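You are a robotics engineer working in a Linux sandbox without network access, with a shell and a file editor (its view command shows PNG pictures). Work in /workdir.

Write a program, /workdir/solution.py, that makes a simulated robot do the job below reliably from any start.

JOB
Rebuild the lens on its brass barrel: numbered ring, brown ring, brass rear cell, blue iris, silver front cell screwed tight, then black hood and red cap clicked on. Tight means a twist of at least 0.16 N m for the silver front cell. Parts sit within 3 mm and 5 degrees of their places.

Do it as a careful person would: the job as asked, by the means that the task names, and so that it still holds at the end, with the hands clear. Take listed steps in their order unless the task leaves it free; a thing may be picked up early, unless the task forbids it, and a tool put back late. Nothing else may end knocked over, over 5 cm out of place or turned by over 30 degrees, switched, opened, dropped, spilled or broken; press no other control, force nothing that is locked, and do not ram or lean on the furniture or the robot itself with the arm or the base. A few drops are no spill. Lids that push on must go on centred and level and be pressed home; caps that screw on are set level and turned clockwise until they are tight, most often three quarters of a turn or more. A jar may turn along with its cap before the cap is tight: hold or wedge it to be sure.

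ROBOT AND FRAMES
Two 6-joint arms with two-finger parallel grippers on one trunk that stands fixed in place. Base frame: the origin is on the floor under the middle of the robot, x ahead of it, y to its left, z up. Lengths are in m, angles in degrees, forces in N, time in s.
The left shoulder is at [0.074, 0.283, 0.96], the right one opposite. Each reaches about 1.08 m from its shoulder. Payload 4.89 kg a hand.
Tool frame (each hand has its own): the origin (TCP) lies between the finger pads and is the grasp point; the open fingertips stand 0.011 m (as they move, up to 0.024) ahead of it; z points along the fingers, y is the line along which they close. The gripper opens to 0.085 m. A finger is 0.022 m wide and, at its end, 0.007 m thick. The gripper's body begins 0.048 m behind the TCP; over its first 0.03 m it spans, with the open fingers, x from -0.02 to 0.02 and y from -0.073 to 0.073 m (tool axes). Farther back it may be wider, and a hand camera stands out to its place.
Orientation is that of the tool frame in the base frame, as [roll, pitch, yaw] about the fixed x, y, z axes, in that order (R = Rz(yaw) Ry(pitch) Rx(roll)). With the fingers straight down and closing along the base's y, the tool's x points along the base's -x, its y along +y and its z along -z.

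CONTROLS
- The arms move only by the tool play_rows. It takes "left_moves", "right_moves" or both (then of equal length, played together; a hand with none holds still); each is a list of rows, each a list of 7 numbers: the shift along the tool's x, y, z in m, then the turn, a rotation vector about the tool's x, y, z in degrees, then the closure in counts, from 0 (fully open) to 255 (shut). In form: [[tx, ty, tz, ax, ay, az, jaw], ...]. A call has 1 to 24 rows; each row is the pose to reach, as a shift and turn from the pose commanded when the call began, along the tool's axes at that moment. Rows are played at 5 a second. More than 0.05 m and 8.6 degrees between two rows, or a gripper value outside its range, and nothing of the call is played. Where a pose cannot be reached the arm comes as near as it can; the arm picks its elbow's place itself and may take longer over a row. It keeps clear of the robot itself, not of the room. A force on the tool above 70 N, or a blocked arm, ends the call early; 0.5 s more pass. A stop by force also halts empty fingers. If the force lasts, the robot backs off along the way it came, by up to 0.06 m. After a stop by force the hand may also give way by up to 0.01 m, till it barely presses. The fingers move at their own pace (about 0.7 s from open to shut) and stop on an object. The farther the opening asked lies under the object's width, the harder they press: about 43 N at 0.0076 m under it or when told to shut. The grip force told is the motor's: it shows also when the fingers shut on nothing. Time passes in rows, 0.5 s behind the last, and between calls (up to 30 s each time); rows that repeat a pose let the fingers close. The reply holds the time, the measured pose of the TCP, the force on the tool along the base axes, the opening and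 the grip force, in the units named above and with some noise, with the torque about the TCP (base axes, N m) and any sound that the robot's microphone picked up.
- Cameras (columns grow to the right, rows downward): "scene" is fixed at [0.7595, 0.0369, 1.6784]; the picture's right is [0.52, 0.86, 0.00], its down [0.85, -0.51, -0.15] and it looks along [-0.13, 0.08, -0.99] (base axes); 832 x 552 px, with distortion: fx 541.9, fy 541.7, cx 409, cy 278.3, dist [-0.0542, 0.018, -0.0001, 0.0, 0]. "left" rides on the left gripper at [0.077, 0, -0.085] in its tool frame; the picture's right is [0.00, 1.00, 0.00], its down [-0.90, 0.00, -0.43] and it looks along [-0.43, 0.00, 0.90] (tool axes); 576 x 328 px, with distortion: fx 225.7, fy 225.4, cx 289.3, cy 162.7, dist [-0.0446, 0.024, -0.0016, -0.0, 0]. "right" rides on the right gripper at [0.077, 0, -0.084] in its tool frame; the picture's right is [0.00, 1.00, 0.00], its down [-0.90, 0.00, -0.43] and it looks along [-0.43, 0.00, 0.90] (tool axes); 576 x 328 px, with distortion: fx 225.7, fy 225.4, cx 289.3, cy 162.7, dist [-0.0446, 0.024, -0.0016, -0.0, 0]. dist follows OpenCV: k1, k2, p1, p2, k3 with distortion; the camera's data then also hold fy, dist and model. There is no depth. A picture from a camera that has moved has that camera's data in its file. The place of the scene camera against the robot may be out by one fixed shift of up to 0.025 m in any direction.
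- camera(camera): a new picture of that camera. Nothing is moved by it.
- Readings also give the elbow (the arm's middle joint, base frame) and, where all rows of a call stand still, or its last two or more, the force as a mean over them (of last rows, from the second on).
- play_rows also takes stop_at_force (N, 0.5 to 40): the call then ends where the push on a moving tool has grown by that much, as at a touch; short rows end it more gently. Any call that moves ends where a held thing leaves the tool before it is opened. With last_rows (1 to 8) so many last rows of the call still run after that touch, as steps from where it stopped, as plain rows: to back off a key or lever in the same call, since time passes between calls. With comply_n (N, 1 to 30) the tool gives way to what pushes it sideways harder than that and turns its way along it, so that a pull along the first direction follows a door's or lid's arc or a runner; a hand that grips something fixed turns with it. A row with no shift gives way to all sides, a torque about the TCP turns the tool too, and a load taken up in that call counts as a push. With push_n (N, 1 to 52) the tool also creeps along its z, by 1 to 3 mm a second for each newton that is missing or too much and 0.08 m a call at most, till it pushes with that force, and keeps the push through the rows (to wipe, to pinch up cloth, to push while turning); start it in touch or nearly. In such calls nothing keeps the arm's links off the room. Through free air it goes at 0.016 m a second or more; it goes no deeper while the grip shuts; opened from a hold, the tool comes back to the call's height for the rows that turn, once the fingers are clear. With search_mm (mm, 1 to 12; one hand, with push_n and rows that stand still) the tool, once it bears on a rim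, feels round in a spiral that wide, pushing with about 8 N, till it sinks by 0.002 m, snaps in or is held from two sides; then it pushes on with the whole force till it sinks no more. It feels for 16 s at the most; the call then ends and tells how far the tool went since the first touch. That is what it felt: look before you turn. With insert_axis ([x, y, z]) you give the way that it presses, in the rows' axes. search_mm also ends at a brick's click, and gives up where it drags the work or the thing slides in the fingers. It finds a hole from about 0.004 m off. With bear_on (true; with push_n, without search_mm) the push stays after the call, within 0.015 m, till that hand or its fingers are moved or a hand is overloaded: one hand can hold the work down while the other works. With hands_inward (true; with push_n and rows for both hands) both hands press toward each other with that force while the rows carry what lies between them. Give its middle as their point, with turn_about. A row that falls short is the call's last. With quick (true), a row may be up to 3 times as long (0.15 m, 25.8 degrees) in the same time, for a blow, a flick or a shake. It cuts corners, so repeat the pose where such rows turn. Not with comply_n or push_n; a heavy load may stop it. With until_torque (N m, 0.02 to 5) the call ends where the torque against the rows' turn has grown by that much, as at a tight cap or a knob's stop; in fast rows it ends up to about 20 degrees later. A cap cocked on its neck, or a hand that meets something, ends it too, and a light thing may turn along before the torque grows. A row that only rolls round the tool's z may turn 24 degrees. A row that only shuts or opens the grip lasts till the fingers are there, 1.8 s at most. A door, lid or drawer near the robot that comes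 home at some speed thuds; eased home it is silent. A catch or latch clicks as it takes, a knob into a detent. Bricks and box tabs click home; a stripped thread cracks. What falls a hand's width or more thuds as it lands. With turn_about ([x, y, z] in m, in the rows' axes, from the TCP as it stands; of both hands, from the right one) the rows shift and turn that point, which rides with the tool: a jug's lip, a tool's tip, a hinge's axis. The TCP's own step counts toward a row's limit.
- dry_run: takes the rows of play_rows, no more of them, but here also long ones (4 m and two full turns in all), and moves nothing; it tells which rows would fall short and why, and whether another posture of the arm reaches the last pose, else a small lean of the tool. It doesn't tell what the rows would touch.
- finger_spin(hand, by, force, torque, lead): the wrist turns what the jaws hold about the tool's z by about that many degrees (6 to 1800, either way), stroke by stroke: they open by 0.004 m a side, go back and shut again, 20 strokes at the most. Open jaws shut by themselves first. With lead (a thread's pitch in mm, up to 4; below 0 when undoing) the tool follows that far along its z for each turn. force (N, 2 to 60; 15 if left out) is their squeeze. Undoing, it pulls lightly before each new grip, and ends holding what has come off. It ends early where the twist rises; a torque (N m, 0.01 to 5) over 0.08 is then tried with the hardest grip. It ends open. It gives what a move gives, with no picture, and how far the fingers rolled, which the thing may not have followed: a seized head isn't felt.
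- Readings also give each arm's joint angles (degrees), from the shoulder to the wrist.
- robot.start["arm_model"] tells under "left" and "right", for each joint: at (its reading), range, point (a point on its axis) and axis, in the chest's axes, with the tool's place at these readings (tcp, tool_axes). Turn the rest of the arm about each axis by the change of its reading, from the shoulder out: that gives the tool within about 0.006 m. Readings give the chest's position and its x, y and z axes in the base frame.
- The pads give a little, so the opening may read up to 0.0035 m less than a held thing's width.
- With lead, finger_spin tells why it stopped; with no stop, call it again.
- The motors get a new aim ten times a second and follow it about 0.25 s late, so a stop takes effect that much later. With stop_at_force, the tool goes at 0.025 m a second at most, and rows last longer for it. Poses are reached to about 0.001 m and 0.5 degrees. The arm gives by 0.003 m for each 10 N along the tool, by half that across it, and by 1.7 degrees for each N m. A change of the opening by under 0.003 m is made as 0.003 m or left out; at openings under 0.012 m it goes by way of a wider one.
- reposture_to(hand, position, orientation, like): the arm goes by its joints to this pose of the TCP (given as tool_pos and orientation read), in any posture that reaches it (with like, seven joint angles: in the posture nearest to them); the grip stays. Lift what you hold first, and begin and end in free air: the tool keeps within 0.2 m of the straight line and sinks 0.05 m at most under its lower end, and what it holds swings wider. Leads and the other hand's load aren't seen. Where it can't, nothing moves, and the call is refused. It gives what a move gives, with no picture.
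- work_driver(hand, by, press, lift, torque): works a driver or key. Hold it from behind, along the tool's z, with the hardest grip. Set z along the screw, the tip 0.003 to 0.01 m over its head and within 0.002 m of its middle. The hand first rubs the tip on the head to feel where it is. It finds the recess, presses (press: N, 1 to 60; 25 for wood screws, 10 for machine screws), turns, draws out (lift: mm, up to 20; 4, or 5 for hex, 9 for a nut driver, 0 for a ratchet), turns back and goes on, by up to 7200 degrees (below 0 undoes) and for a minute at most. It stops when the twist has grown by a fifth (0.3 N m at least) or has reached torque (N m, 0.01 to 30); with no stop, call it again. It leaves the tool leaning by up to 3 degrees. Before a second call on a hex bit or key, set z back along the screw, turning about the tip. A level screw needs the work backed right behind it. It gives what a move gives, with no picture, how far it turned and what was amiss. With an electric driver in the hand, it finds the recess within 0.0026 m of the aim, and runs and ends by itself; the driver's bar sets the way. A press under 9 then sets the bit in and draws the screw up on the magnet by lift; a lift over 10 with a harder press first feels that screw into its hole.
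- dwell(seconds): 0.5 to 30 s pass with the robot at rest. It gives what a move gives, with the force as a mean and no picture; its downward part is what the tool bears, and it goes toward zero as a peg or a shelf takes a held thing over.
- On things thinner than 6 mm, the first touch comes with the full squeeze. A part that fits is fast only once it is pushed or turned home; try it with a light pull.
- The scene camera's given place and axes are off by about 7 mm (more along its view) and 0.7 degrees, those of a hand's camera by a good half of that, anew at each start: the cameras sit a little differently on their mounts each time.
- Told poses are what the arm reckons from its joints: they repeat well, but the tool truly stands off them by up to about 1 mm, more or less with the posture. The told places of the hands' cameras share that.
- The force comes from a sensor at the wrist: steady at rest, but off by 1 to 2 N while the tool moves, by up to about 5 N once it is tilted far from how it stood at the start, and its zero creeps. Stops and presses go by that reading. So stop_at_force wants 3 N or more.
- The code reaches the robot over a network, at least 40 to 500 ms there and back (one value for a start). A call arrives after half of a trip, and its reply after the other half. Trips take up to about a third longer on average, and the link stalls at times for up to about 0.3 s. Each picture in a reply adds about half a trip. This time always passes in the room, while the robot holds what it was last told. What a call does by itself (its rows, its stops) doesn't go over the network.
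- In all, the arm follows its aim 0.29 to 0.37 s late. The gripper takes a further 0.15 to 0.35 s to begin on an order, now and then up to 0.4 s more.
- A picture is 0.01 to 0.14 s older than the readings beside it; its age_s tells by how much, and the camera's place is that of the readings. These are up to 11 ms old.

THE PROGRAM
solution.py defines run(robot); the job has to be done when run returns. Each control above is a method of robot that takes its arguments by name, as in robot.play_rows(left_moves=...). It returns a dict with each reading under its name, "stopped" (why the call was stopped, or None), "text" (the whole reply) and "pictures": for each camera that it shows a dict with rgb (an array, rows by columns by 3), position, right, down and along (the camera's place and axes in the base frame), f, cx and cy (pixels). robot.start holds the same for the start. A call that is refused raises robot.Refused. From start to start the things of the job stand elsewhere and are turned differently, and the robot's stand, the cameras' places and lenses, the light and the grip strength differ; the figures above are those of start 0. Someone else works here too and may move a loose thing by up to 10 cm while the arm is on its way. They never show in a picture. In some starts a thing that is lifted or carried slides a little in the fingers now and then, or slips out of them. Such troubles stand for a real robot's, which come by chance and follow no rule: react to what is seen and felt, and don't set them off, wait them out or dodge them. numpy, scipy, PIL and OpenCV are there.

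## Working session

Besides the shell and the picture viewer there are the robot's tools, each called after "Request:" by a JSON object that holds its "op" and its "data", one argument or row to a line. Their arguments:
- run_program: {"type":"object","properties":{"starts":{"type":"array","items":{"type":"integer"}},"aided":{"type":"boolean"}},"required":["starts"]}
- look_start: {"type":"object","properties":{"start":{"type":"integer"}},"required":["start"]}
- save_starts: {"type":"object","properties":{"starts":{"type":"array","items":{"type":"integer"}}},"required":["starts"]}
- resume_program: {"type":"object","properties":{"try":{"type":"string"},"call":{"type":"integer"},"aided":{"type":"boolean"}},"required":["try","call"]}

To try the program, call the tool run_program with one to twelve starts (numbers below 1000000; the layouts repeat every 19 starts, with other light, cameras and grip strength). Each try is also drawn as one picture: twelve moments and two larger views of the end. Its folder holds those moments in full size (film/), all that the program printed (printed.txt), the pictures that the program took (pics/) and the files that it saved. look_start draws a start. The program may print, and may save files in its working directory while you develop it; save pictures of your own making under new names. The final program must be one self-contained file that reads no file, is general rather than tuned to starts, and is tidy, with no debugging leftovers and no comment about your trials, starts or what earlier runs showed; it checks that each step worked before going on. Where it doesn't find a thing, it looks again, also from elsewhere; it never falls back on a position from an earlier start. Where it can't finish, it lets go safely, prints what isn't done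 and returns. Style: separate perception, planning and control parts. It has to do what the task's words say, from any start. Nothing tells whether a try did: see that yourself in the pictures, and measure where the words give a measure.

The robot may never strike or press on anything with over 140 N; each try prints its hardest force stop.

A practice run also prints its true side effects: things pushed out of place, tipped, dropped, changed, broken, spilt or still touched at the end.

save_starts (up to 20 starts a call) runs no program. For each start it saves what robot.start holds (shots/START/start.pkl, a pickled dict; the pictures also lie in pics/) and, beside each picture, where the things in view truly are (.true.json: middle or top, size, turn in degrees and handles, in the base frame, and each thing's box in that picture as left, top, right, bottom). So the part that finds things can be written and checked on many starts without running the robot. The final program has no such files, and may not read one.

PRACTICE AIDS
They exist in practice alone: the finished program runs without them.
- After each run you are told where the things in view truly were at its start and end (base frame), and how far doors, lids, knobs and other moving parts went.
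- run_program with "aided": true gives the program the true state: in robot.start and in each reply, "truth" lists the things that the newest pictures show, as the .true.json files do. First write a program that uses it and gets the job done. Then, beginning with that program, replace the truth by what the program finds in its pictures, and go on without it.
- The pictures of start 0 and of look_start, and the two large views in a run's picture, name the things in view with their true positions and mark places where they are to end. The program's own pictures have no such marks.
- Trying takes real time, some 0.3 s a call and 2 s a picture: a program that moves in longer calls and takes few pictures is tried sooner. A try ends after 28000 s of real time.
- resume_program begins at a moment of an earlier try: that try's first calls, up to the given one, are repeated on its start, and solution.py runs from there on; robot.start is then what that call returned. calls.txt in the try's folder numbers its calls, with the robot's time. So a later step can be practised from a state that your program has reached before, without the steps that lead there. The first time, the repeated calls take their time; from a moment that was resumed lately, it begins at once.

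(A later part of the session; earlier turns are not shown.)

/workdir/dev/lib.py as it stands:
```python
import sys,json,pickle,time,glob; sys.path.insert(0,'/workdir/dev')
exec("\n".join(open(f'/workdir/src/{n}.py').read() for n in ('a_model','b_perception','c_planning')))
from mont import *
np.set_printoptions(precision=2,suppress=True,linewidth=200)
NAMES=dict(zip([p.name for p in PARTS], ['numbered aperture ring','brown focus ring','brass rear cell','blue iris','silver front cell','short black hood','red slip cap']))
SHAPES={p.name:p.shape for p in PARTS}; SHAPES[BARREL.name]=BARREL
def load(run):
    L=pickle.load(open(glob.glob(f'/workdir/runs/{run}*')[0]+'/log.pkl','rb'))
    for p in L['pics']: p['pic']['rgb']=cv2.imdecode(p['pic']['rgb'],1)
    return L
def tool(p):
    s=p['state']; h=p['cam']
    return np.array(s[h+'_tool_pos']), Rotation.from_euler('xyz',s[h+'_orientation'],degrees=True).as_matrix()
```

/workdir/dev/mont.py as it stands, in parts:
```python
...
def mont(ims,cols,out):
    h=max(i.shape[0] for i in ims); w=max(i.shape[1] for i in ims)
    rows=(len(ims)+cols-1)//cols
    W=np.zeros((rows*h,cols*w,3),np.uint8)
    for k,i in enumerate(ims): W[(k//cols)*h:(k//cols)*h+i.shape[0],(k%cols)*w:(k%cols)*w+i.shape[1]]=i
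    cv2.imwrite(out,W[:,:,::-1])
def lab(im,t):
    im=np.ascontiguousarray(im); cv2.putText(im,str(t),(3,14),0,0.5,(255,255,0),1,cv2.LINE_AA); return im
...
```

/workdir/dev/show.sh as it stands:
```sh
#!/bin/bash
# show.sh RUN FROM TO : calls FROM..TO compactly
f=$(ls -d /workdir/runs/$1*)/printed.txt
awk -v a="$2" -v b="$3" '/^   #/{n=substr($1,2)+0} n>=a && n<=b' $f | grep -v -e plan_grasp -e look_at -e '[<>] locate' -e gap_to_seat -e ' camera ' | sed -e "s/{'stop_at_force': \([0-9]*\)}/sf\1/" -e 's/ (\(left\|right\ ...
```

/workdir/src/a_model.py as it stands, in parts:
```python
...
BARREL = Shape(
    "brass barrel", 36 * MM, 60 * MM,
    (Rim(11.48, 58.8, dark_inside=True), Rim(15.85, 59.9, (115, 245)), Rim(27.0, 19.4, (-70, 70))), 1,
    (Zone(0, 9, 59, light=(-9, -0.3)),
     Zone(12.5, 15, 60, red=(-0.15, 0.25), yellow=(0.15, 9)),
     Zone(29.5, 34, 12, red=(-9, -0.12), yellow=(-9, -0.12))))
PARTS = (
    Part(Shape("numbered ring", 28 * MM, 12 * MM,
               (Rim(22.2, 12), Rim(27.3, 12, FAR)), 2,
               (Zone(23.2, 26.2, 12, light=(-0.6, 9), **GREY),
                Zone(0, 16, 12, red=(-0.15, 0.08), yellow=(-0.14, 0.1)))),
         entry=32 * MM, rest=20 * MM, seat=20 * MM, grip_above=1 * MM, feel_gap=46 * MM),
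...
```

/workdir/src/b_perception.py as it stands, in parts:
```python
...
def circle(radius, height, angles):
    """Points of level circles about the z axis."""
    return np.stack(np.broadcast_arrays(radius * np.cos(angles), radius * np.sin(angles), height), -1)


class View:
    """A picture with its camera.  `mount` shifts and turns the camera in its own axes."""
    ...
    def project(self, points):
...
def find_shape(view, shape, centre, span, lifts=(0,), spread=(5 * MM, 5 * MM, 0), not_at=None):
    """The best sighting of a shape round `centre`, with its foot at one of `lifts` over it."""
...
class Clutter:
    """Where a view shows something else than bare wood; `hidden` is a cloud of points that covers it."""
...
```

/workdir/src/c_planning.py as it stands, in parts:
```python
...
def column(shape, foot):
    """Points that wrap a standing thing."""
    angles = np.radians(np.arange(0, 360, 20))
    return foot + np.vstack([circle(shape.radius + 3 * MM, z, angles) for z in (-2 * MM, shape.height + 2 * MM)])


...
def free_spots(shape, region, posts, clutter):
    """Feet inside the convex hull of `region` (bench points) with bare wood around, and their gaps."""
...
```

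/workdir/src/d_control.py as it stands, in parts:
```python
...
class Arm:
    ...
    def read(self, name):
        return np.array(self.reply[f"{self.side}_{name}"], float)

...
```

```bash
cd /workdir && dev/show.sh 012_start0 110 260 200; cat dev/mont.py
```

```text
< find_shape (blue iris,[542.11,149.13,740.32]) = S([546.37,147.12,740.32] lean 0.0 m 0.99)   TRUTH [0.546,0.147,0.747] z [0.74,0.754] tilt 0
> note (blue iris,[546.37,147.12,740.32])
> pick (blue iris,P([546.37,147.12,765.21] y-60 t0))
#111 t217 l 8x[-4.5,-0.8,8.0][0,0,45,124]  -> [546.0,147.1,863.4] [-179.8,-0.2,119.7] F [0.3,-0.2,-0.2] M [0.02,0.03,0.01] w 43.9 0.0  
#112 t221 l 14x[-0.1,0.2,63.0][0,0,0,124] sf6 -> [546.0,147.1,800.6] [-179.8,-0.2,119.8] F [0.6,-0.1,-0.2] M [-0.02,0.09,0.02] w 43.9 0.1  
< find_shape (blue iris,[546.37,147.12,740.32]) = S([546.21,147.08,740.32] lean 0.0 m 0.97)   TRUTH [0.546,0.147,0.747] z [0.74,0.754] tilt 0
#114 t225 l 13x[-0.0,-0.0,35.1][0,0,0,124] sf5 -> [545.6,147.2,765.1] [-179.8,-0.2,119.8] F [0.9,-0.6,0.2] M [0.08,0.11,0.02] w 43.9 0.1  
> grip (blue iris,[546.21,147.08,740.32])
#115 t226 l 2x[0,0,0,255]  -> [545.6,147.2,765.2] [-179.8,-0.2,119.8] F [0.6,-0.3,0.4] M [0.03,0.09,0.02] w 30.8 42.8  
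> set_on (blue iris)
#116 t228 l 5x[0.4,-0.5,-99.6][0,0,0,255]  -> [545.2,147.6,865.0] [-179.8,-0.2,119.8] F [0.9,-0.3,-0.8] M [0.03,0.12,0.0] w 30.8 42.9  
#117 t231 l 10x[-148.3,191.2,-0.6][0,0,-47,255]  -> [785.0,113.7,863.9] [-179.7,0.1,167.0] F [0.5,0.0,-0.6] M [-0.02,0.06,0.02] w 30.8 42.6  
> check_hold (blue iris)
< find_shape (blue iris,[785.5,113.45,839.02]) = S([785.3,113.57,838.84] lean 0.0 m 0.94)   TRUTH [0.785,0.113,0.845] z [0.838,0.853] tilt 0
< find_held (blue iris,[785.5,113.45,839.02]) = S([785.05,113.6,839.11] lean 1.0 m 0.93)   TRUTH [0.785,0.113,0.845] z [0.838,0.853] tilt 0
#119 t233 l 6x[0.5,0.0,20.3][0,0,0,255] sf4 -> [784.1,114.0,843.9] [-179.7,0.1,166.9] F [1.3,-0.1,-0.3] M [0.0,0.18,0.03] w 30.8 42.6  
#120 t238 l 20x[0.0,0.0,23.0][0,0,0,255] sf4 -> [784.3,113.6,825.8] [-179.7,0.1,166.9] F [0.7,0.0,0.8] M [0.0,0.1,0.02] w 30.8 42.5 stopped in row 19
#121 t239 l 2x[0,0,0,124]  -> [784.3,113.6,825.8] [-179.7,0.1,166.9] F [0.7,0.5,0.4] M [-0.07,0.11,0.02] w 43.6 0.1  
> feel_top (0.022,0.074,0.008)
#122 t240 l 2x[-0.0,-0.1,-18.4][0,0,0,124]  -> [784.2,113.8,843.5] [179.6,-0.2,166.9] F [0.5,-0.6,-1.0] M [0.08,0.06,-0.02] w 43.6 0.0  
#123 t242 l 2x[-0.8,0.2,-2.3][0,0,0,190]  -> [785.8,114.1,846.2] [179.6,-0.2,166.9] F [0.9,0.3,-0.7] M [-0.05,0.12,0.0] w 21.6 0.0  
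#124 t244 l 3x[0.2,-0.2,4.0][0,0,0,190] sf4 -> [785.1,113.5,842.0] [179.6,-0.2,166.9] F [0.4,-0.1,0.2] M [0.02,0.06,0.01] w 21.6 0.1  
#125 t246 l 11x[0.0,0.0,12.0][0,0,0,190] sf4 -> [785.4,113.8,838.2] [179.7,-0.2,166.9] F [0.9,0.2,1.0] M [-0.04,0.17,0.02] w 21.6 0.0 stopped in row 7
< feel_top  = 0.07391 
> fit (silver front cell)
> take (silver front cell)
#126 t247 l 3x[0.2,0.3,-50.1][0,0,0,190]  -> [785.0,113.6,887.7] [-179.9,-0.1,166.9] F [0.2,0.0,-0.8] M [0.02,0.02,0.0] w 21.6 0.0  
#127 t250 l 8x[171.5,102.5,13.3][0,0,-10,2]  -> [641.2,252.7,874.3] [-179.6,0.0,176.8] F [0.6,-0.1,0.1] M [0.0,0.08,0.01] w 84.4 0.1  
< find_shape (silver front cell,[641.45,252.46,740.32]) = S([643.76,249.01,740.32] lean 0.0 m 1.00)   TRUTH [0.643,0.249,0.755] z [0.74,0.77] tilt 0
> note (silver front cell,[643.76,249.01,740.32])
> pick (silver front cell,P([643.76,249.01,762.82] y-4 t0))
#129 t251 l 2x[-2.6,-3.4,13.2][0,0,0,61]  -> [643.3,249.2,861.7] [-179.7,-0.1,176.3] F [0.7,0.2,-0.2] M [-0.03,0.09,0.03] w 65.3 0.0  
#130 t255 l 14x[-0.2,0.1,64.0][0,0,0,61] sf6 -> [643.7,249.0,797.4] [179.9,0.1,176.3] F [0.9,0.1,0.3] M [-0.02,0.11,0.03] w 65.3 0.0  
< find_shape (silver front cell,[643.76,249.01,740.32]) = S([643.44,248.81,740.32] lean 0.0 m 1.00)   TRUTH [0.643,0.249,0.755] z [0.74,0.77] tilt 0
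#132 t258 l 13x[0.3,-0.2,34.9][0,0,0,61] sf5 -> [643.6,249.1,763.0] [179.9,0.1,176.3] F [0.9,-0.2,0.0] M [0.03,0.14,0.02] w 65.3 0.1  
> grip (silver front cell,[643.44,248.81,740.32])
#133 t261 l 2x[0,0,0,255]  -> [643.6,249.0,763.0] [179.9,0.1,176.3] F [0.6,0.2,0.5] M [-0.05,0.14,0.01] w 51.6 42.7  
> set_on (silver front cell)
#134 t262 l 5x[-0.2,0.2,-102.1][0,0,0,255]  -> [643.5,248.9,864.4] [179.9,0.1,176.3] F [0.4,-0.4,-1.3] M [0.05,0.05,-0.02] w 51.6 42.1  
#135 t265 l 8x[-149.9,-125.9,0.1][0,0,9,255]  -> [785.1,113.0,864.7] [180.0,-0.1,166.7] F [0.3,0.5,-1.3] M [-0.07,0.06,0.01] w 51.6 42.4  
> check_hold (silver front cell)
< find_shape (silver front cell,[784.88,113.05,842.02]) = S([785.02,113.08,842.21] lean 0.0 m 1.00)   TRUTH [0.785,0.113,0.857] z [0.842,0.872] tilt 0
< find_held (silver front cell,[784.88,113.05,842.02]) = S([784.98,113.07,842.24] lean 0.1 m 1.00)   TRUTH [0.785,0.113,0.857] z [0.842,0.872] tilt 0
#137 t267 l 6x[-0.1,0.2,19.8][0,0,0,255] sf4 -> [785.8,114.1,844.7] [180.0,-0.1,166.7] F [1.0,0.0,-0.7] M [-0.02,0.14,0.03] w 51.6 42.1  
#138 t272 l 24x[-0.0,0.0,28.6][0,0,0,255] sf4 -> [785.4,113.6,818.5] [180.0,-0.1,166.7] F [0.6,-0.4,-0.4] M [0.05,0.15,0.03] w 51.2 41.5 stopped in row 24
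#139 t274 l 2x[0,0,0,61]  -> [785.4,113.6,818.5] [180.0,-0.1,166.7] F [0.6,0.4,-0.1] M [-0.07,0.08,0.04] w 65.3 0.1  
> screw (silver front cell)
#140 t275 l 2x[0,0,0,61]  -> [785.4,113.6,818.5] [180.0,-0.1,166.7] F [0.6,0.2,0.1] M [-0.03,0.08,0.04] w 65.3 0.1  
#141 t276 l 2x[0.3,0.0,-2.3][0,0,0,61]  -> [785.5,113.7,820.2] [-180.0,-0.1,167.2] F [1.4,-0.3,0.3] M [0.04,0.17,0.03] w 65.7 0.1  
#142 t279 l 8x[0.1,-0.0,-0.2][0,0,-155,61]  -> [785.0,114.0,820.4] [179.9,-0.1,-37.8] F [0.7,-0.5,0.1] M [0.07,0.1,0.02] w 65.7 0.0  
#143 t280 l 1x[0,0,0,61]  -> [784.9,113.7,820.6] [179.9,-0.1,-37.9] F [0.7,-0.4,-0.1] M [0.04,0.1,0.02] w 65.7 0.1  
#144 t282 l 2x[0,0,0,114]  -> [784.9,113.7,820.6] [179.9,-0.1,-37.9] F [0.8,-0.6,0.0] M [0.08,0.12,0.03] w 51.6 20.4  
#145 t286 l 17x[-0.0,0.0,0.0][0,0,165,114] {'push_n': 4,'until_torque': 0.1} -> [785.3,113.4,820.3] [179.9,-0.1,157.6] F [0.1,-0.2,4.3] M [0.02,0.12,0.05] w 51.6 20.8  
#146 t290 l 16x[-0.1,0.0,-0.1][0,0,145,114] {'push_n': 4,'until_torque': 0.1} -> [784.7,113.7,819.8] [179.9,0.0,12.0] F [-1.6,-1.8,4.2] M [0.07,0.13,0.06] w 51.6 20.7  
#147 t292 l 2x[0,0,0,61]  -> [784.7,113.6,819.8] [179.9,0.0,12.0] F [0.8,-0.3,0.2] M [0.03,0.1,0.02] w 65.3 0.0  
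#148 t294 l 8x[-0.2,-0.0,0.5][0,0,-155,61]  -> [784.9,113.6,817.8] [179.9,0.1,167.1] F [1.6,-0.2,-0.6] M [0.03,0.24,0.04] w 65.3 0.1  
#149 t296 l 8x[-0.2,0.1,-0.5][0,0,-155,61]  -> [785.3,114.2,817.7] [-179.9,-0.1,-38.1] F [0.7,-0.7,-0.2] M [0.09,0.1,0.02] w 65.3 0.0  
#150 t298 l 1x[0,0,0,61]  -> [785.3,114.1,818.0] [-179.9,-0.1,-38.1] F [0.7,-0.5,-0.2] M [0.05,0.1,0.02] w 65.3 0.1  
#151 t300 l 2x[0,0,0,114]  -> [785.1,113.7,818.1] [179.9,-0.1,-38.1] F [0.8,-0.2,-0.2] M [0.0,0.14,0.0] w 52.0 20.6  
#152 t305 l 17x[0.1,0.5,-1.5][0,0,165,114] {'push_n': 4,'until_torque': 0.1} -> [784.9,113.7,817.8] [179.8,-0.1,157.4] F [-0.2,0.2,4.0] M [0.01,0.15,0.06] w 52.0 21.1  
#153 t309 l 16x[0.0,-0.0,-1.3][0,0,145,114] {'push_n': 4,'until_torque': 0.1} -> [785.1,113.8,817.5] [179.8,-0.1,12.1] F [0.1,-0.1,3.4] M [0.05,0.19,0.06] w 52.0 21.1  
#154 t311 l 2x[0,0,0,61]  -> [785.1,113.8,817.5] [179.8,-0.1,12.1] F [0.9,-0.5,-0.1] M [0.07,0.15,0.03] w 65.3 0.0  
silver front cell: a move was refused: row 1 steps farther than a row can; nothing moved
> recover (silver front cell)
#155 t313 l 2x[0,0,0,61]  -> [785.1,113.8,817.5] [179.8,-0.1,12.1] F [1.5,-0.3,-0.3] M [0.03,0.23,0.02] w 65.3 0.1  
#156 t314 l 3x[0.0,-0.1,-40.9][0,0,0,61]  -> [785.0,113.7,856.5] [179.7,-0.1,12.1] F [0.8,0.0,-0.4] M [0.0,0.12,0.01] w 65.3 0.1  
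> fit (silver front cell)
> screw (silver front cell)
#157 t315 l 2x[0,0,0,61]  -> [785.0,113.7,856.4] [179.8,-0.1,12.1] F [0.6,-0.2,-0.6] M [0.03,0.09,0.0] w 65.3 0.1  
#158 t321 l 24x[0.0,-0.2,35.7][0,0,-155,61]  -> [784.7,113.7,820.4] [179.9,-0.4,167.1] F [0.7,-0.5,0.0] M [0.05,0.11,0.03] w 65.3 0.0  
#159 t323 l 8x[-0.1,0.0,-0.1][0,0,-155,61]  -> [785.4,114.2,820.7] [-179.9,-0.1,-38.2] F [1.1,-0.7,0.1] M [0.1,0.16,0.01] w 65.3 0.0  
#160 t324 l 1x[0,0,0,61]  -> [785.4,114.2,820.7] [-179.9,-0.1,-38.3] F [1.0,-0.7,0.0] M [0.09,0.14,0.01] w 65.3 0.0  
#161 t326 l 2x[0,0,0,114]  -> [785.1,113.7,820.8] [180.0,-0.1,-37.8] F [0.9,-0.7,-0.1] M [0.03,0.16,0.02] w 52.0 20.1  
#162 t331 l 17x[0.0,0.2,-0.0][0,0,164,114] {'push_n': 4,'until_torque': 0.1} -> [785.1,113.7,820.5] [-180.0,0.0,157.7] F [0.1,0.1,4.2] M [0.0,0.17,0.06] w 52.0 20.8  
#163 t335 l 16x[0.0,-0.0,-0.0][0,0,145,114] {'push_n': 4,'until_torque': 0.1} -> [785.1,113.7,820.2] [180.0,-0.1,12.2] F [-0.2,0.5,4.1] M [-0.03,0.19,0.05] w 52.0 21.1  
#164 t338 l 2x[0,0,0,61]  -> [785.1,113.7,820.3] [180.0,-0.1,12.2] F [0.7,-0.1,0.0] M [0.01,0.12,0.02] w 65.3 0.0  
#165 t340 l 8x[0.0,-0.0,0.3][0,0,-155,61]  -> [785.0,113.5,817.8] [179.8,0.0,167.2] F [0.5,0.1,-0.1] M [-0.02,0.07,0.03] w 65.3 0.1  
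#166 t342 l 8x[0.0,-0.0,-0.3][0,0,-155,61]  -> [785.0,113.6,817.6] [-179.9,0.3,-38.0] F [0.6,0.0,-0.3] M [-0.01,0.09,0.02] w 65.3 0.0  
#167 t343 l 1x[0,0,0,61]  -> [785.0,113.4,817.7] [-179.9,0.4,-38.0] F [0.6,-0.2,0.1] M [0.01,0.09,0.02] w 65.3 0.0  
#168 t346 l 2x[0,0,0,114]  -> [785.0,113.5,817.8] [-179.8,0.4,-38.0] F [0.5,-0.1,0.1] M [0.01,0.06,0.01] w 51.2 21.1  
#169 t350 l 17x[-0.1,-0.2,-1.7][1,0,165,114] {'push_n': 4,'until_torque': 0.1} -> [785.0,113.7,817.5] [-179.8,0.4,157.3] F [-0.4,0.7,3.4] M [0.01,0.13,0.05] w 51.2 21.0  
#170 t354 l 16x[-0.0,0.1,-1.4][0,0,145,114] {'push_n': 4,'until_torque': 0.1} -> [785.0,113.8,817.0] [179.8,-0.1,11.9] F [-0.4,0.2,3.4] M [0.07,0.15,0.06] w 51.2 20.6  
#171 t356 l 2x[0,0,0,61]  -> [785.0,113.7,814.8] [179.8,-0.1,11.9] F [0.5,0.1,0.5] M [-0.03,0.07,0.02] w 64.7 0.2  
silver front cell: a move was refused: row 1 steps farther than a row can; nothing moved
> recover (silver front cell)
#172 t357 l 2x[0,0,0,61]  -> [785.0,113.7,814.8] [179.8,-0.1,11.9] F [0.4,-0.1,0.1] M [0.01,0.06,0.03] w 64.7 0.1  
#173 t358 l 3x[-0.1,-0.0,-41.1][0,0,0,61]  -> [784.5,113.8,855.8] [179.7,-0.2,11.9] F [0.9,-0.4,-0.1] M [0.07,0.11,0.01] w 64.7 0.0  
> fit (silver front cell)
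> screw (silver front cell)
#174 t360 l 2x[0,0,0,61]  -> [784.5,113.9,855.9] [179.7,-0.2,11.9] F [1.0,-0.4,-0.4] M [0.06,0.13,0.01] w 64.7 0.0  
#175 t365 l 24x[0.4,0.1,35.0][0,0,-155,61]  -> [785.4,114.2,821.0] [179.8,0.0,167.0] F [0.7,-0.3,0.1] M [0.05,0.1,0.03] w 64.7 0.0  
#176 t368 l 8x[0.1,-0.2,0.1][0,0,-155,61]  -> [785.5,114.2,821.0] [-179.8,0.0,-38.1] F [0.4,0.0,0.3] M [-0.01,0.06,0.01] w 64.7 0.0  
#177 t369 l 1x[0,0,0,61]  -> [785.4,114.0,820.9] [-179.8,0.0,-38.2] F [0.5,0.1,0.2] M [-0.03,0.07,0.0] w 64.7 0.0  
#178 t370 l 2x[0,0,0,114]  -> [785.1,113.7,821.1] [-179.9,0.0,-38.2] F [0.6,0.0,0.2] M [-0.07,0.12,0.01] w 51.2 20.5  
#179 t375 l 17x[-0.0,0.1,-0.1][0,0,170,114] {'push_n': 4,'until_torque': 0.1} -> [785.1,113.7,820.7] [-179.9,0.1,151.9] F [-1.2,0.5,5.5] M [0.01,0.15,0.06] w 51.2 21.0  
#180 t377 l 15x[0.0,-0.0,0.1][0,0,140,114] {'push_n': 4,'until_torque': 0.1} -> [785.1,113.7,820.6] [-179.9,0.1,136.7] F [0.5,-0.3,0.1] M [0.06,0.07,-0.2] w 50.8 20.6 stopped in row 4 (left hand): the
> tighten (P([785.07,113.68,820.82] y-13 t0))
#181 t378 l 2x[0,0,0,65]  -> [785.1,113.7,820.6] [-179.9,0.1,138.0] F [0.5,-0.5,-0.2] M [0.05,0.07,0.01] w 63.6 0.1  
#182 t380 l 3x[0.0,-0.0,-0.2][0,0,-30,65]  -> [785.1,113.7,820.7] [-179.9,0.1,168.2] F [0.7,-0.5,-0.2] M [0.07,0.11,0.01] w 63.6 0.0  
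#183 t382 l 2x[0,0,0,255]  -> [785.1,113.7,820.8] [-179.9,0.1,168.1] F [0.8,-0.3,-0.1] M [0.07,0.12,0.02] w 52.0 42.3  
#184 t383 l 2x[0.0,-0.0,-0.0][0,0,2,255]  -> [785.1,113.7,820.8] [-179.9,0.1,166.6] F [0.2,-0.2,0.0] M [0.03,0.04,0.25] w 52.0 42.7  
#185 t384 l 2x[0,0,1,255]  -> [785.1,113.7,820.8] [-179.9,0.1,165.4] F [0.6,-0.4,0.2] M [0.06,0.09,0.27] w 52.0 42.2  
#186 t386 l 2x[0,0,2,255]  -> [785.1,113.7,820.8] [-179.9,0.1,163.7] F [0.3,-0.2,-0.4] M [0.0,0.07,0.29] w 52.0 43.0  
< tighten  = True 
#187 t387 l 2x[0,0,0,61]  -> [785.1,113.7,820.8] [-179.9,0.1,163.2] F [0.5,-0.1,-0.4] M [0.0,0.08,0.03] w 64.7 0.1  
> feel_top (0.039,0.0825,0.008)
#188 t388 l 2x[-0.0,0.0,-27.6][0,0,-1,61]  -> [784.7,113.8,848.7] [-179.9,0.1,164.1] F [0.5,-0.3,-0.3] M [0.04,0.07,0.01] w 64.7 0.3  
#189 t390 l 2x[-0.1,-0.0,-4.9][0,0,-3,139]  -> [784.8,113.7,853.5] [-179.9,0.1,167.5] F [0.7,0.1,-0.8] M [-0.01,0.1,0.0] w 38.7 0.0  
#190 t391 l 3x[-0.1,0.0,4.0][0,0,0,139] sf4 -> [785.0,113.6,849.0] [-179.9,0.0,167.4] F [0.9,0.1,0.1] M [-0.04,0.13,0.02] w 38.7 0.2  
#191 t393 l 11x[0.0,0.0,12.0][0,0,0,139] sf4 -> [784.6,113.7,844.6] [-179.9,0.0,167.4] F [1.0,0.1,0.9] M [0.02,0.12,0.03] w 39.3 0.0 stopped in row 8
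< feel_top  = 0.0817 
> fit (black hood)
> take (black hood)
#192 t394 l 3x[0.0,-0.1,-50.8][0,0,0,139]  -> [785.2,113.5,895.3] [-179.9,0.0,167.4] F [0.6,0.0,-0.5] M [0.0,0.09,0.01] w 38.7 0.1  
#193 t397 l 7x[-54.9,-169.0,11.6][0,0,12,2]  -> [801.8,-63.4,883.6] [180.0,0.1,155.8] F [0.8,0.1,0.1] M [0.0,0.13,0.0] w 85.2 0.0  
< find_shape (black hood,[801.5,-63.23,740.32]) = S([802.36,-57.35,740.32] lean 0.0 m 0.90)   TRUTH [0.802,-0.058,0.752] z [0.74,0.764] tilt 0
> note (black hood,[802.36,-57.35,740.32])
> pick (black hood,P([802.36,-57.35,762.27] y-54 t0))
#195 t399 l 6x[1.7,5.7,14.2][0,0,30,54]  -> [803.0,-57.4,869.1] [-179.9,0.1,126.0] F [1.0,-0.2,0.2] M [0.02,0.13,0.02] w 67.2 0.1  
#196 t403 l 16x[0.2,-0.1,72.1][0,0,0,54] sf6 -> [802.9,-57.6,796.6] [-179.9,0.1,126.0] F [0.5,-0.1,0.5] M [0.01,0.09,0.01] w 67.2 0.0  
< find_shape (black hood,[802.36,-57.35,740.32]) = S([802.27,-57.15,740.32] lean 0.0 m 0.90)   TRUTH [0.802,-0.058,0.752] z [0.74,0.764] tilt 0
#198 t406 l 13x[0.4,-0.0,34.8][0,0,0,54] sf5 -> [802.6,-56.4,762.4] [179.6,-0.2,126.0] F [0.4,-0.1,0.1] M [0.01,0.05,0.02] w 67.2 0.2  
> grip (black hood,[802.27,-57.15,740.32])
#199 t409 l 2x[0,0,0,255]  -> [802.6,-56.4,762.6] [179.6,-0.2,126.0] F [0.3,-0.2,-0.2] M [0.01,0.05,0.03] w 54.3 42.8  
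> set_on (black hood)
#200 t411 l 5x[0.4,0.7,-110.6][0,0,0,255]  -> [803.2,-56.5,873.0] [179.8,-0.7,126.0] F [0.7,-0.7,-0.7] M [0.1,0.11,0.0] w 54.3 40.8  
#201 t413 l 7x[148.0,85.7,1.1][0,0,-41,255]  -> [785.2,114.0,873.0] [180.0,-0.1,167.0] F [0.5,-1.2,-0.3] M [0.16,0.07,0.01] w 54.0 40.1  
> check_hold (black hood)
< find_shape (black hood,[785.64,113.9,850.72]) = S([786.38,113.78,853.7] lean 0.0 m 0.96)   TRUTH [0.786,0.113,0.866] z [0.854,0.878] tilt 0
< find_held (black hood,[785.64,113.9,850.72]) = S([786.51,113.74,853.26] lean 1.8 m 0.96)   TRUTH [0.786,0.113,0.866] z [0.854,0.878] tilt 0
#203 t415 l 7x[1.4,-0.1,22.3][0,0,0,255] sf4 -> [783.8,114.5,850.9] [180.0,-0.1,166.9] F [0.1,-0.4,-0.2] M [0.06,0.01,0.02] w 54.0 40.5  
#204 t419 l 18x[0.0,0.0,19.0][0,0,0,255] sf4 -> [783.7,114.2,835.2] [-179.9,-0.1,166.9] F [0.4,-0.1,1.2] M [-0.01,0.08,0.02] w 54.0 40.4 stopped in row 18
#205 t421 l 2x[0,0,0,54]  -> [783.7,114.2,835.2] [-179.9,-0.1,166.9] F [0.5,-0.2,0.1] M [0.01,0.07,0.02] w 66.8 0.2  
> click (black hood)
#206 t422 l 2x[0.1,-0.1,-29.6][0,0,0,54]  -> [783.8,114.3,864.7] [-179.9,-0.1,166.9] F [1.0,-0.5,-0.8] M [0.06,0.14,-0.01] w 67.2 0.1  
#207 t424 l 2x[-1.4,-0.2,-1.2][0,0,0,67]  -> [784.3,113.8,865.6] [-179.9,-0.1,166.9] F [0.5,-0.2,-0.7] M [0.03,0.07,0.0] w 62.8 0.0  
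#208 t425 l 4x[-0.2,0.0,10.7][0,0,0,67] sf6 -> [785.1,113.4,854.8] [-179.9,-0.1,166.9] F [0.3,-0.6,0.1] M [0.08,0.04,0.02] w 62.8 0.1  
#209 t428 l 2x[0,0,0,255]  -> [785.1,113.4,854.9] [-179.9,-0.1,166.9] F [0.6,-0.2,0.1] M [0.01,0.08,0.02] w 48.8 42.7  
#210 t430 l 8x[0,0,0,255] {'push_n': 20} -> [785.6,113.6,854.7] [-179.9,0.3,166.9] F [-2.1,0.0,18.6] M [0.1,0.13,0.03] w 48.8 42.8  
#211 t432 l 8x[0,0,0,255] {'push_n': 30} -> [785.4,113.6,851.7] [180.0,0.2,166.9] F [-7.8,2.3,29.5] M [0.15,0.25,0.06] w 48.8 42.8  ['heard: snap']
#212 t435 l 8x[0,0,0,255] {'push_n': 2} -> [785.5,113.6,851.8] [180.0,0.1,167.0] F [-0.6,-0.4,2.8] M [0.1,-0.1,0.05] w 48.8 42.2  
#213 t436 l 2x[0,0,0,67]  -> [785.7,113.3,850.6] [180.0,0.1,167.0] F [0.7,-0.7,-0.3] M [0.09,0.11,0.01] w 63.2 0.0  
< click  = True 
> feel_top (0.042,0.0983,0.008)
#214 t438 l 2x[-0.3,-0.3,-12.9][0,0,0,67]  -> [785.3,113.5,862.9] [180.0,0.1,167.0] F [0.7,-0.6,-0.7] M [0.09,0.1,0.03] w 63.2 0.0  
#215 t440 l 2x[0.2,0.1,-5.9][0,0,0,130]  -> [785.4,113.5,869.1] [180.0,0.1,167.0] F [1.2,-0.6,-1.4] M [0.09,0.18,-0.01] w 42.0 0.0  
#216 t441 l 3x[0.1,0.0,4.1][0,0,0,130] sf4 -> [785.6,113.4,865.1] [180.0,0.1,167.0] F [0.7,-0.2,0.2] M [0.04,0.11,0.01] w 42.0 0.1  
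#217 t443 l 12x[0.0,0.0,12.0][0,0,0,130] sf4 -> [785.5,113.4,860.5] [180.0,0.1,166.9] F [0.9,-0.9,0.7] M [0.14,0.12,0.02] w 42.0 0.3 stopped in row 9
< feel_top  = 0.09804 
> fit (red cap)
> take (red cap)
#218 t445 l 3x[-0.1,0.0,-50.3][0,0,0,130]  -> [785.5,113.2,910.8] [180.0,0.1,167.0] F [0.8,-0.6,-0.5] M [0.07,0.11,0.0] w 42.0 0.1  
#219 t447 l 6x[64.5,102.6,11.1][0,0,-8,2]  -> [745.8,227.8,899.7] [-179.9,0.0,175.0] F [0.4,-1.1,0.0] M [0.14,0.06,0.0] w 84.8 0.1  
< find_shape (red cap,[745.89,227.88,740.32]) = S([745.69,222.46,740.32] lean 0.0 m 0.90)   TRUTH [0.745,0.222,0.746] z [0.74,0.751] tilt 0
> note (red cap,[745.69,222.46,740.32])
> pick (red cap,P([745.69,222.46,761.06] y-65 t0))
#221 t450 l 10x[-0.3,-5.4,14.6][0,0,60,51]  -> [745.9,222.5,885.2] [-179.9,-0.1,114.9] F [0.6,-0.3,0.0] M [0.03,0.09,0.02] w 68.0 0.0  
#222 t454 l 19x[-0.0,-0.0,89.0][0,0,0,51] sf6 -> [746.1,222.5,796.3] [-179.9,-0.1,115.0] F [0.5,-0.2,0.1] M [0.02,0.08,0.01] w 68.0 0.0  
< find_shape (red cap,[745.69,222.46,740.32]) = S([745.34,222.34,740.32] lean 0.0 m 0.87)   TRUTH [0.745,0.222,0.746] z [0.74,0.751] tilt 0
#224 t458 l 13x[0.1,-0.5,35.1][0,0,0,51] sf5 -> [745.7,223.1,761.3] [-179.9,-0.1,115.0] F [0.3,-0.7,0.0] M [0.09,0.03,0.03] w 68.0 0.0  
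> grip (red cap,[745.34,222.34,740.32])
#225 t460 l 2x[0,0,0,255]  -> [745.7,223.1,761.3] [-179.9,-0.1,114.8] F [0.6,-0.4,0.4] M [0.05,0.08,0.03] w 55.3 42.2  
> set_on (red cap)
#226 t462 l 6x[0.5,0.6,-127.4][0,0,0,255]  -> [745.4,223.0,888.7] [-179.9,-0.2,114.8] F [0.9,0.1,-1.3] M [-0.01,0.13,0.0] w 55.3 42.0  
#227 t465 l 9x[-115.9,-10.1,-0.2][0,0,-52,255]  -> [784.6,113.6,888.1] [179.8,0.1,166.7] F [0.3,0.2,-0.2] M [-0.03,0.04,0.02] w 55.3 42.5  
> check_hold (red cap)
< find_shape (red cap,[785.21,113.53,867.12]) = S([784.48,113.75,867.61] lean 0.0 m 1.00)   TRUTH [0.785,0.113,0.873] z [0.867,0.879] tilt 0
< find_held (red cap,[785.21,113.53,867.12]) = S([784.8,113.65,866.97] lean 1.4 m 0.98)   TRUTH [0.785,0.113,0.873] z [0.867,0.879] tilt 0
#229 t468 l 7x[0.5,0.0,20.7][0,0,0,255] sf4 -> [784.4,113.9,867.4] [179.8,0.1,166.7] F [0.1,-0.5,-0.1] M [0.06,0.02,0.03] w 55.3 42.0  
#230 t471 l 17x[0.0,0.0,18.3][0,0,0,255] sf4 -> [784.9,113.6,853.2] [179.8,0.1,166.7] F [0.2,-0.1,1.0] M [0.02,0.06,0.02] w 55.3 41.9 stopped in row 17
#231 t473 l 2x[0,0,0,51]  -> [784.9,113.5,853.2] [179.8,0.1,166.7] F [0.3,-0.1,0.1] M [0.0,0.03,0.03] w 68.4 0.1  
> click (red cap)
#232 t474 l 2x[-0.0,-0.0,-15.0][0,0,0,51]  -> [784.7,113.6,867.8] [179.8,0.1,166.7] F [0.8,-0.3,0.0] M [0.03,0.11,-0.01] w 68.4 0.0  
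#233 t476 l 2x[-0.2,0.2,-0.1][0,0,0,255]  -> [784.8,113.7,868.1] [-179.7,-0.1,166.7] F [0.4,-0.3,-0.2] M [0.04,0.05,-0.01] w 0.0 31.7  
#234 t477 l 2x[-0.1,0.0,-0.8][0,0,0,255] sf6 -> [784.8,113.7,868.6] [-179.7,-0.1,166.7] F [0.3,0.1,-0.6] M [-0.02,0.05,-0.02] w 0.0 32.1  
#235 t478 l 2x[0,0,0,255]  -> [784.8,113.7,868.6] [-179.7,-0.1,166.7] F [-0.2,0.0,-0.6] M [-0.01,-0.03,-0.02] w 0.0 31.5  
#236 t481 l 8x[0,0,0,255] {'push_n': 20} -> [785.4,113.4,866.6] [-179.8,0.2,166.7] F [-2.8,1.8,20.2] M [0.08,0.22,0.0] w 0.0 33.6  
#237 t483 l 8x[0,0,0,255] {'push_n': 30} -> [785.1,114.0,865.2] [-179.8,0.2,166.7] F [-6.6,2.5,30.2] M [0.1,0.26,0.0] w 0.0 33.0  ['heard: snap']
#238 t486 l 8x[0,0,0,255] {'push_n': 2} -> [785.0,114.1,865.8] [-179.7,0.0,166.7] F [-0.1,-0.1,2.3] M [0.03,0.04,0.0] w 0.0 32.6  
< click  = True 
> feel_top (0.042,0.1019,0.008)
#239 t487 l 2x[0.0,-0.0,-8.2][0,0,0,255]  -> [784.8,113.8,873.7] [179.8,0.1,166.7] F [0.7,0.0,-0.9] M [0.0,0.1,-0.01] w 0.0 31.4  
#240 t488 l 2x[-0.2,-0.3,1.6][0,0,0,130]  -> [785.5,113.5,871.6] [179.8,0.1,167.3] F [0.5,-0.8,-0.7] M [0.11,0.08,0.01] w 41.6 0.1  
#241 t489 l 3x[0.1,0.0,3.8][0,0,0,130] sf4 -> [785.5,113.4,868.3] [-179.9,0.0,166.9] F [0.5,-0.5,-0.3] M [0.05,0.09,0.02] w 41.6 0.0  
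#242 t491 l 11x[0.0,0.0,12.0][0,0,0,130] sf4 -> [785.3,113.4,864.4] [-179.9,0.0,166.9] F [0.9,-1.2,1.1] M [0.2,0.12,0.02] w 41.6 0.4 stopped in row 7
< feel_top  = 0.1019 
#243 t493 l 4x[-0.0,-0.1,-60.0][0,0,0,130]  -> [785.7,113.0,924.5] [-179.9,0.0,166.9] F [0.9,-0.8,-0.6] M [0.1,0.13,-0.01] w 41.6 0.1  
#244 t496 l 13x[337.9,236.2,-155.7][0,0,-30,130]  -> [510.3,419.5,1080.0] [-180.0,0.0,-162.5] F [0.8,-0.4,-0.4] M [0.07,0.13,0.0] w 41.6 0.1  
The lens is rebuilt.
import cv2,numpy as np
def mont(ims,cols,out):
    h=max(i.shape[0] for i in ims); w=max(i.shape[1] for i in ims)
    rows=(len(ims)+cols-1)//cols
    W=np.zeros((rows*h,cols*w,3),np.uint8)
    for k,i in enumerate(ims): W[(k//cols)*h:(k//cols)*h+i.shape[0],(k%cols)*w:(k%cols)*w+i.shape[1]]=i
    cv2.imwrite(out,W[:,:,::-1])
def lab(im,t):
    im=np.ascontiguousarray(im); cv2.putText(im,str(t),(3,14),0,0.5,(255,255,0),1,cv2.LINE_AA); return im
def up(im,k): return cv2.resize(im,None,fx=k,fy=k,interpolation=cv2.INTER_CUBIC)
def gam(im,g=0.7): return (255*(im/255.)**g).astype(np.uint8)
```

```bash
cd /workdir && cat dev/t_start.py; cat > dev/t_spot.py <<'E'
exec(open('/workdir/dev/lib.py').read())
ims=[]
for s in map(int,sys.argv[1:]):
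    st=pickle.load(open(f'/workdir/shots/{s}/start.pkl','rb'))
    v=View(st['pictures']['scene'])
    b=find_shape(v,BARREL,np.array([0.75,0,0.74]),0.5).foot
    places={p:find_shape(v,p.shape,b,0.45,not_at=b) for p in PARTS}
    places={p:q.foot for p,q in places.items() if q}
    cl=Clutter(v,column(BARREL,b))
    posts=np.array([(b[0],b[1],0.038,b[2]+0.06)]+[(f[0],f[1],p.shape.radius,f[2]+p.shape.height) for p,f in places.items()])
    im=st['pictures']['scene']['rgb'].copy()
    im[np.nan_to_num(cl.busy)>0]=im[np.nan_to_num(cl.busy)>0]*0.6+np.array([100,0,100])
    n=0
    for f,g in free_spots(PARTS[0].shape,np.array(list(places.values())+[b]),posts,cl):
        cv2.circle(im,tuple(np.round(v.project(f)).astype(int)),1,(0,255,0),-1); n+=1
    print(s,len(places),n); ims.append(lab(im,s))
mont(ims,2,'/tmp/m.png')
E
python3 dev/t_spot.py 4 16 18 9
```

```text
import sys,json,pickle,time; sys.path.insert(0,'dev')
exec(open('src/a_model.py').read()+open('src/b_perception.py').read())
names=['numbered aperture ring','brown focus ring','brass rear cell','blue iris','silver front cell','short black hood','red slip cap']
t0=time.time(); bad=0; M={}
for s in range(int(sys.argv[1]),int(sys.argv[2])):
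    d=pickle.load(open(f'shots/{s}/start.pkl','rb')); v=View(d['pictures']['scene'])
    T={t['name']:t for t in json.load(open(f'shots/{s}/pics/000_scene.true.json'))['things']}
    c=np.array([.75,0,.74]); b=find_shape(v,BARREL,c,.5); E=[]
    R=[find_shape(v,p.shape,c,.5,not_at=b and b.foot) for p in PARTS]
    E=np.array([(r.foot[:2]-T[n]['centre'][:2]) if r and n in T else [np.nan]*2 for r,n in zip(R,names)]); m=np.nanmedian(E,0)
    msg=[(p.name,'none' if r is None else 'wrong') for p,r,e in zip(PARTS,R,E) if r is None or not np.linalg.norm(e-m)<.012]
    for p,r in zip(PARTS,R):
        if r: M.setdefault(p.name,[]).append(r.match)
    if s<19 or msg or not b: print(s,b and (np.round(b.foot[:2]-m,3).tolist(),round(b.match,2)),np.round(m,3),msg)
print({k:np.round(np.percentile(v,[0,50]),2).tolist() for k,v in M.items()},time.time()-t0)
4 7 60
16 7 82
18 7 20
9 7 1
```

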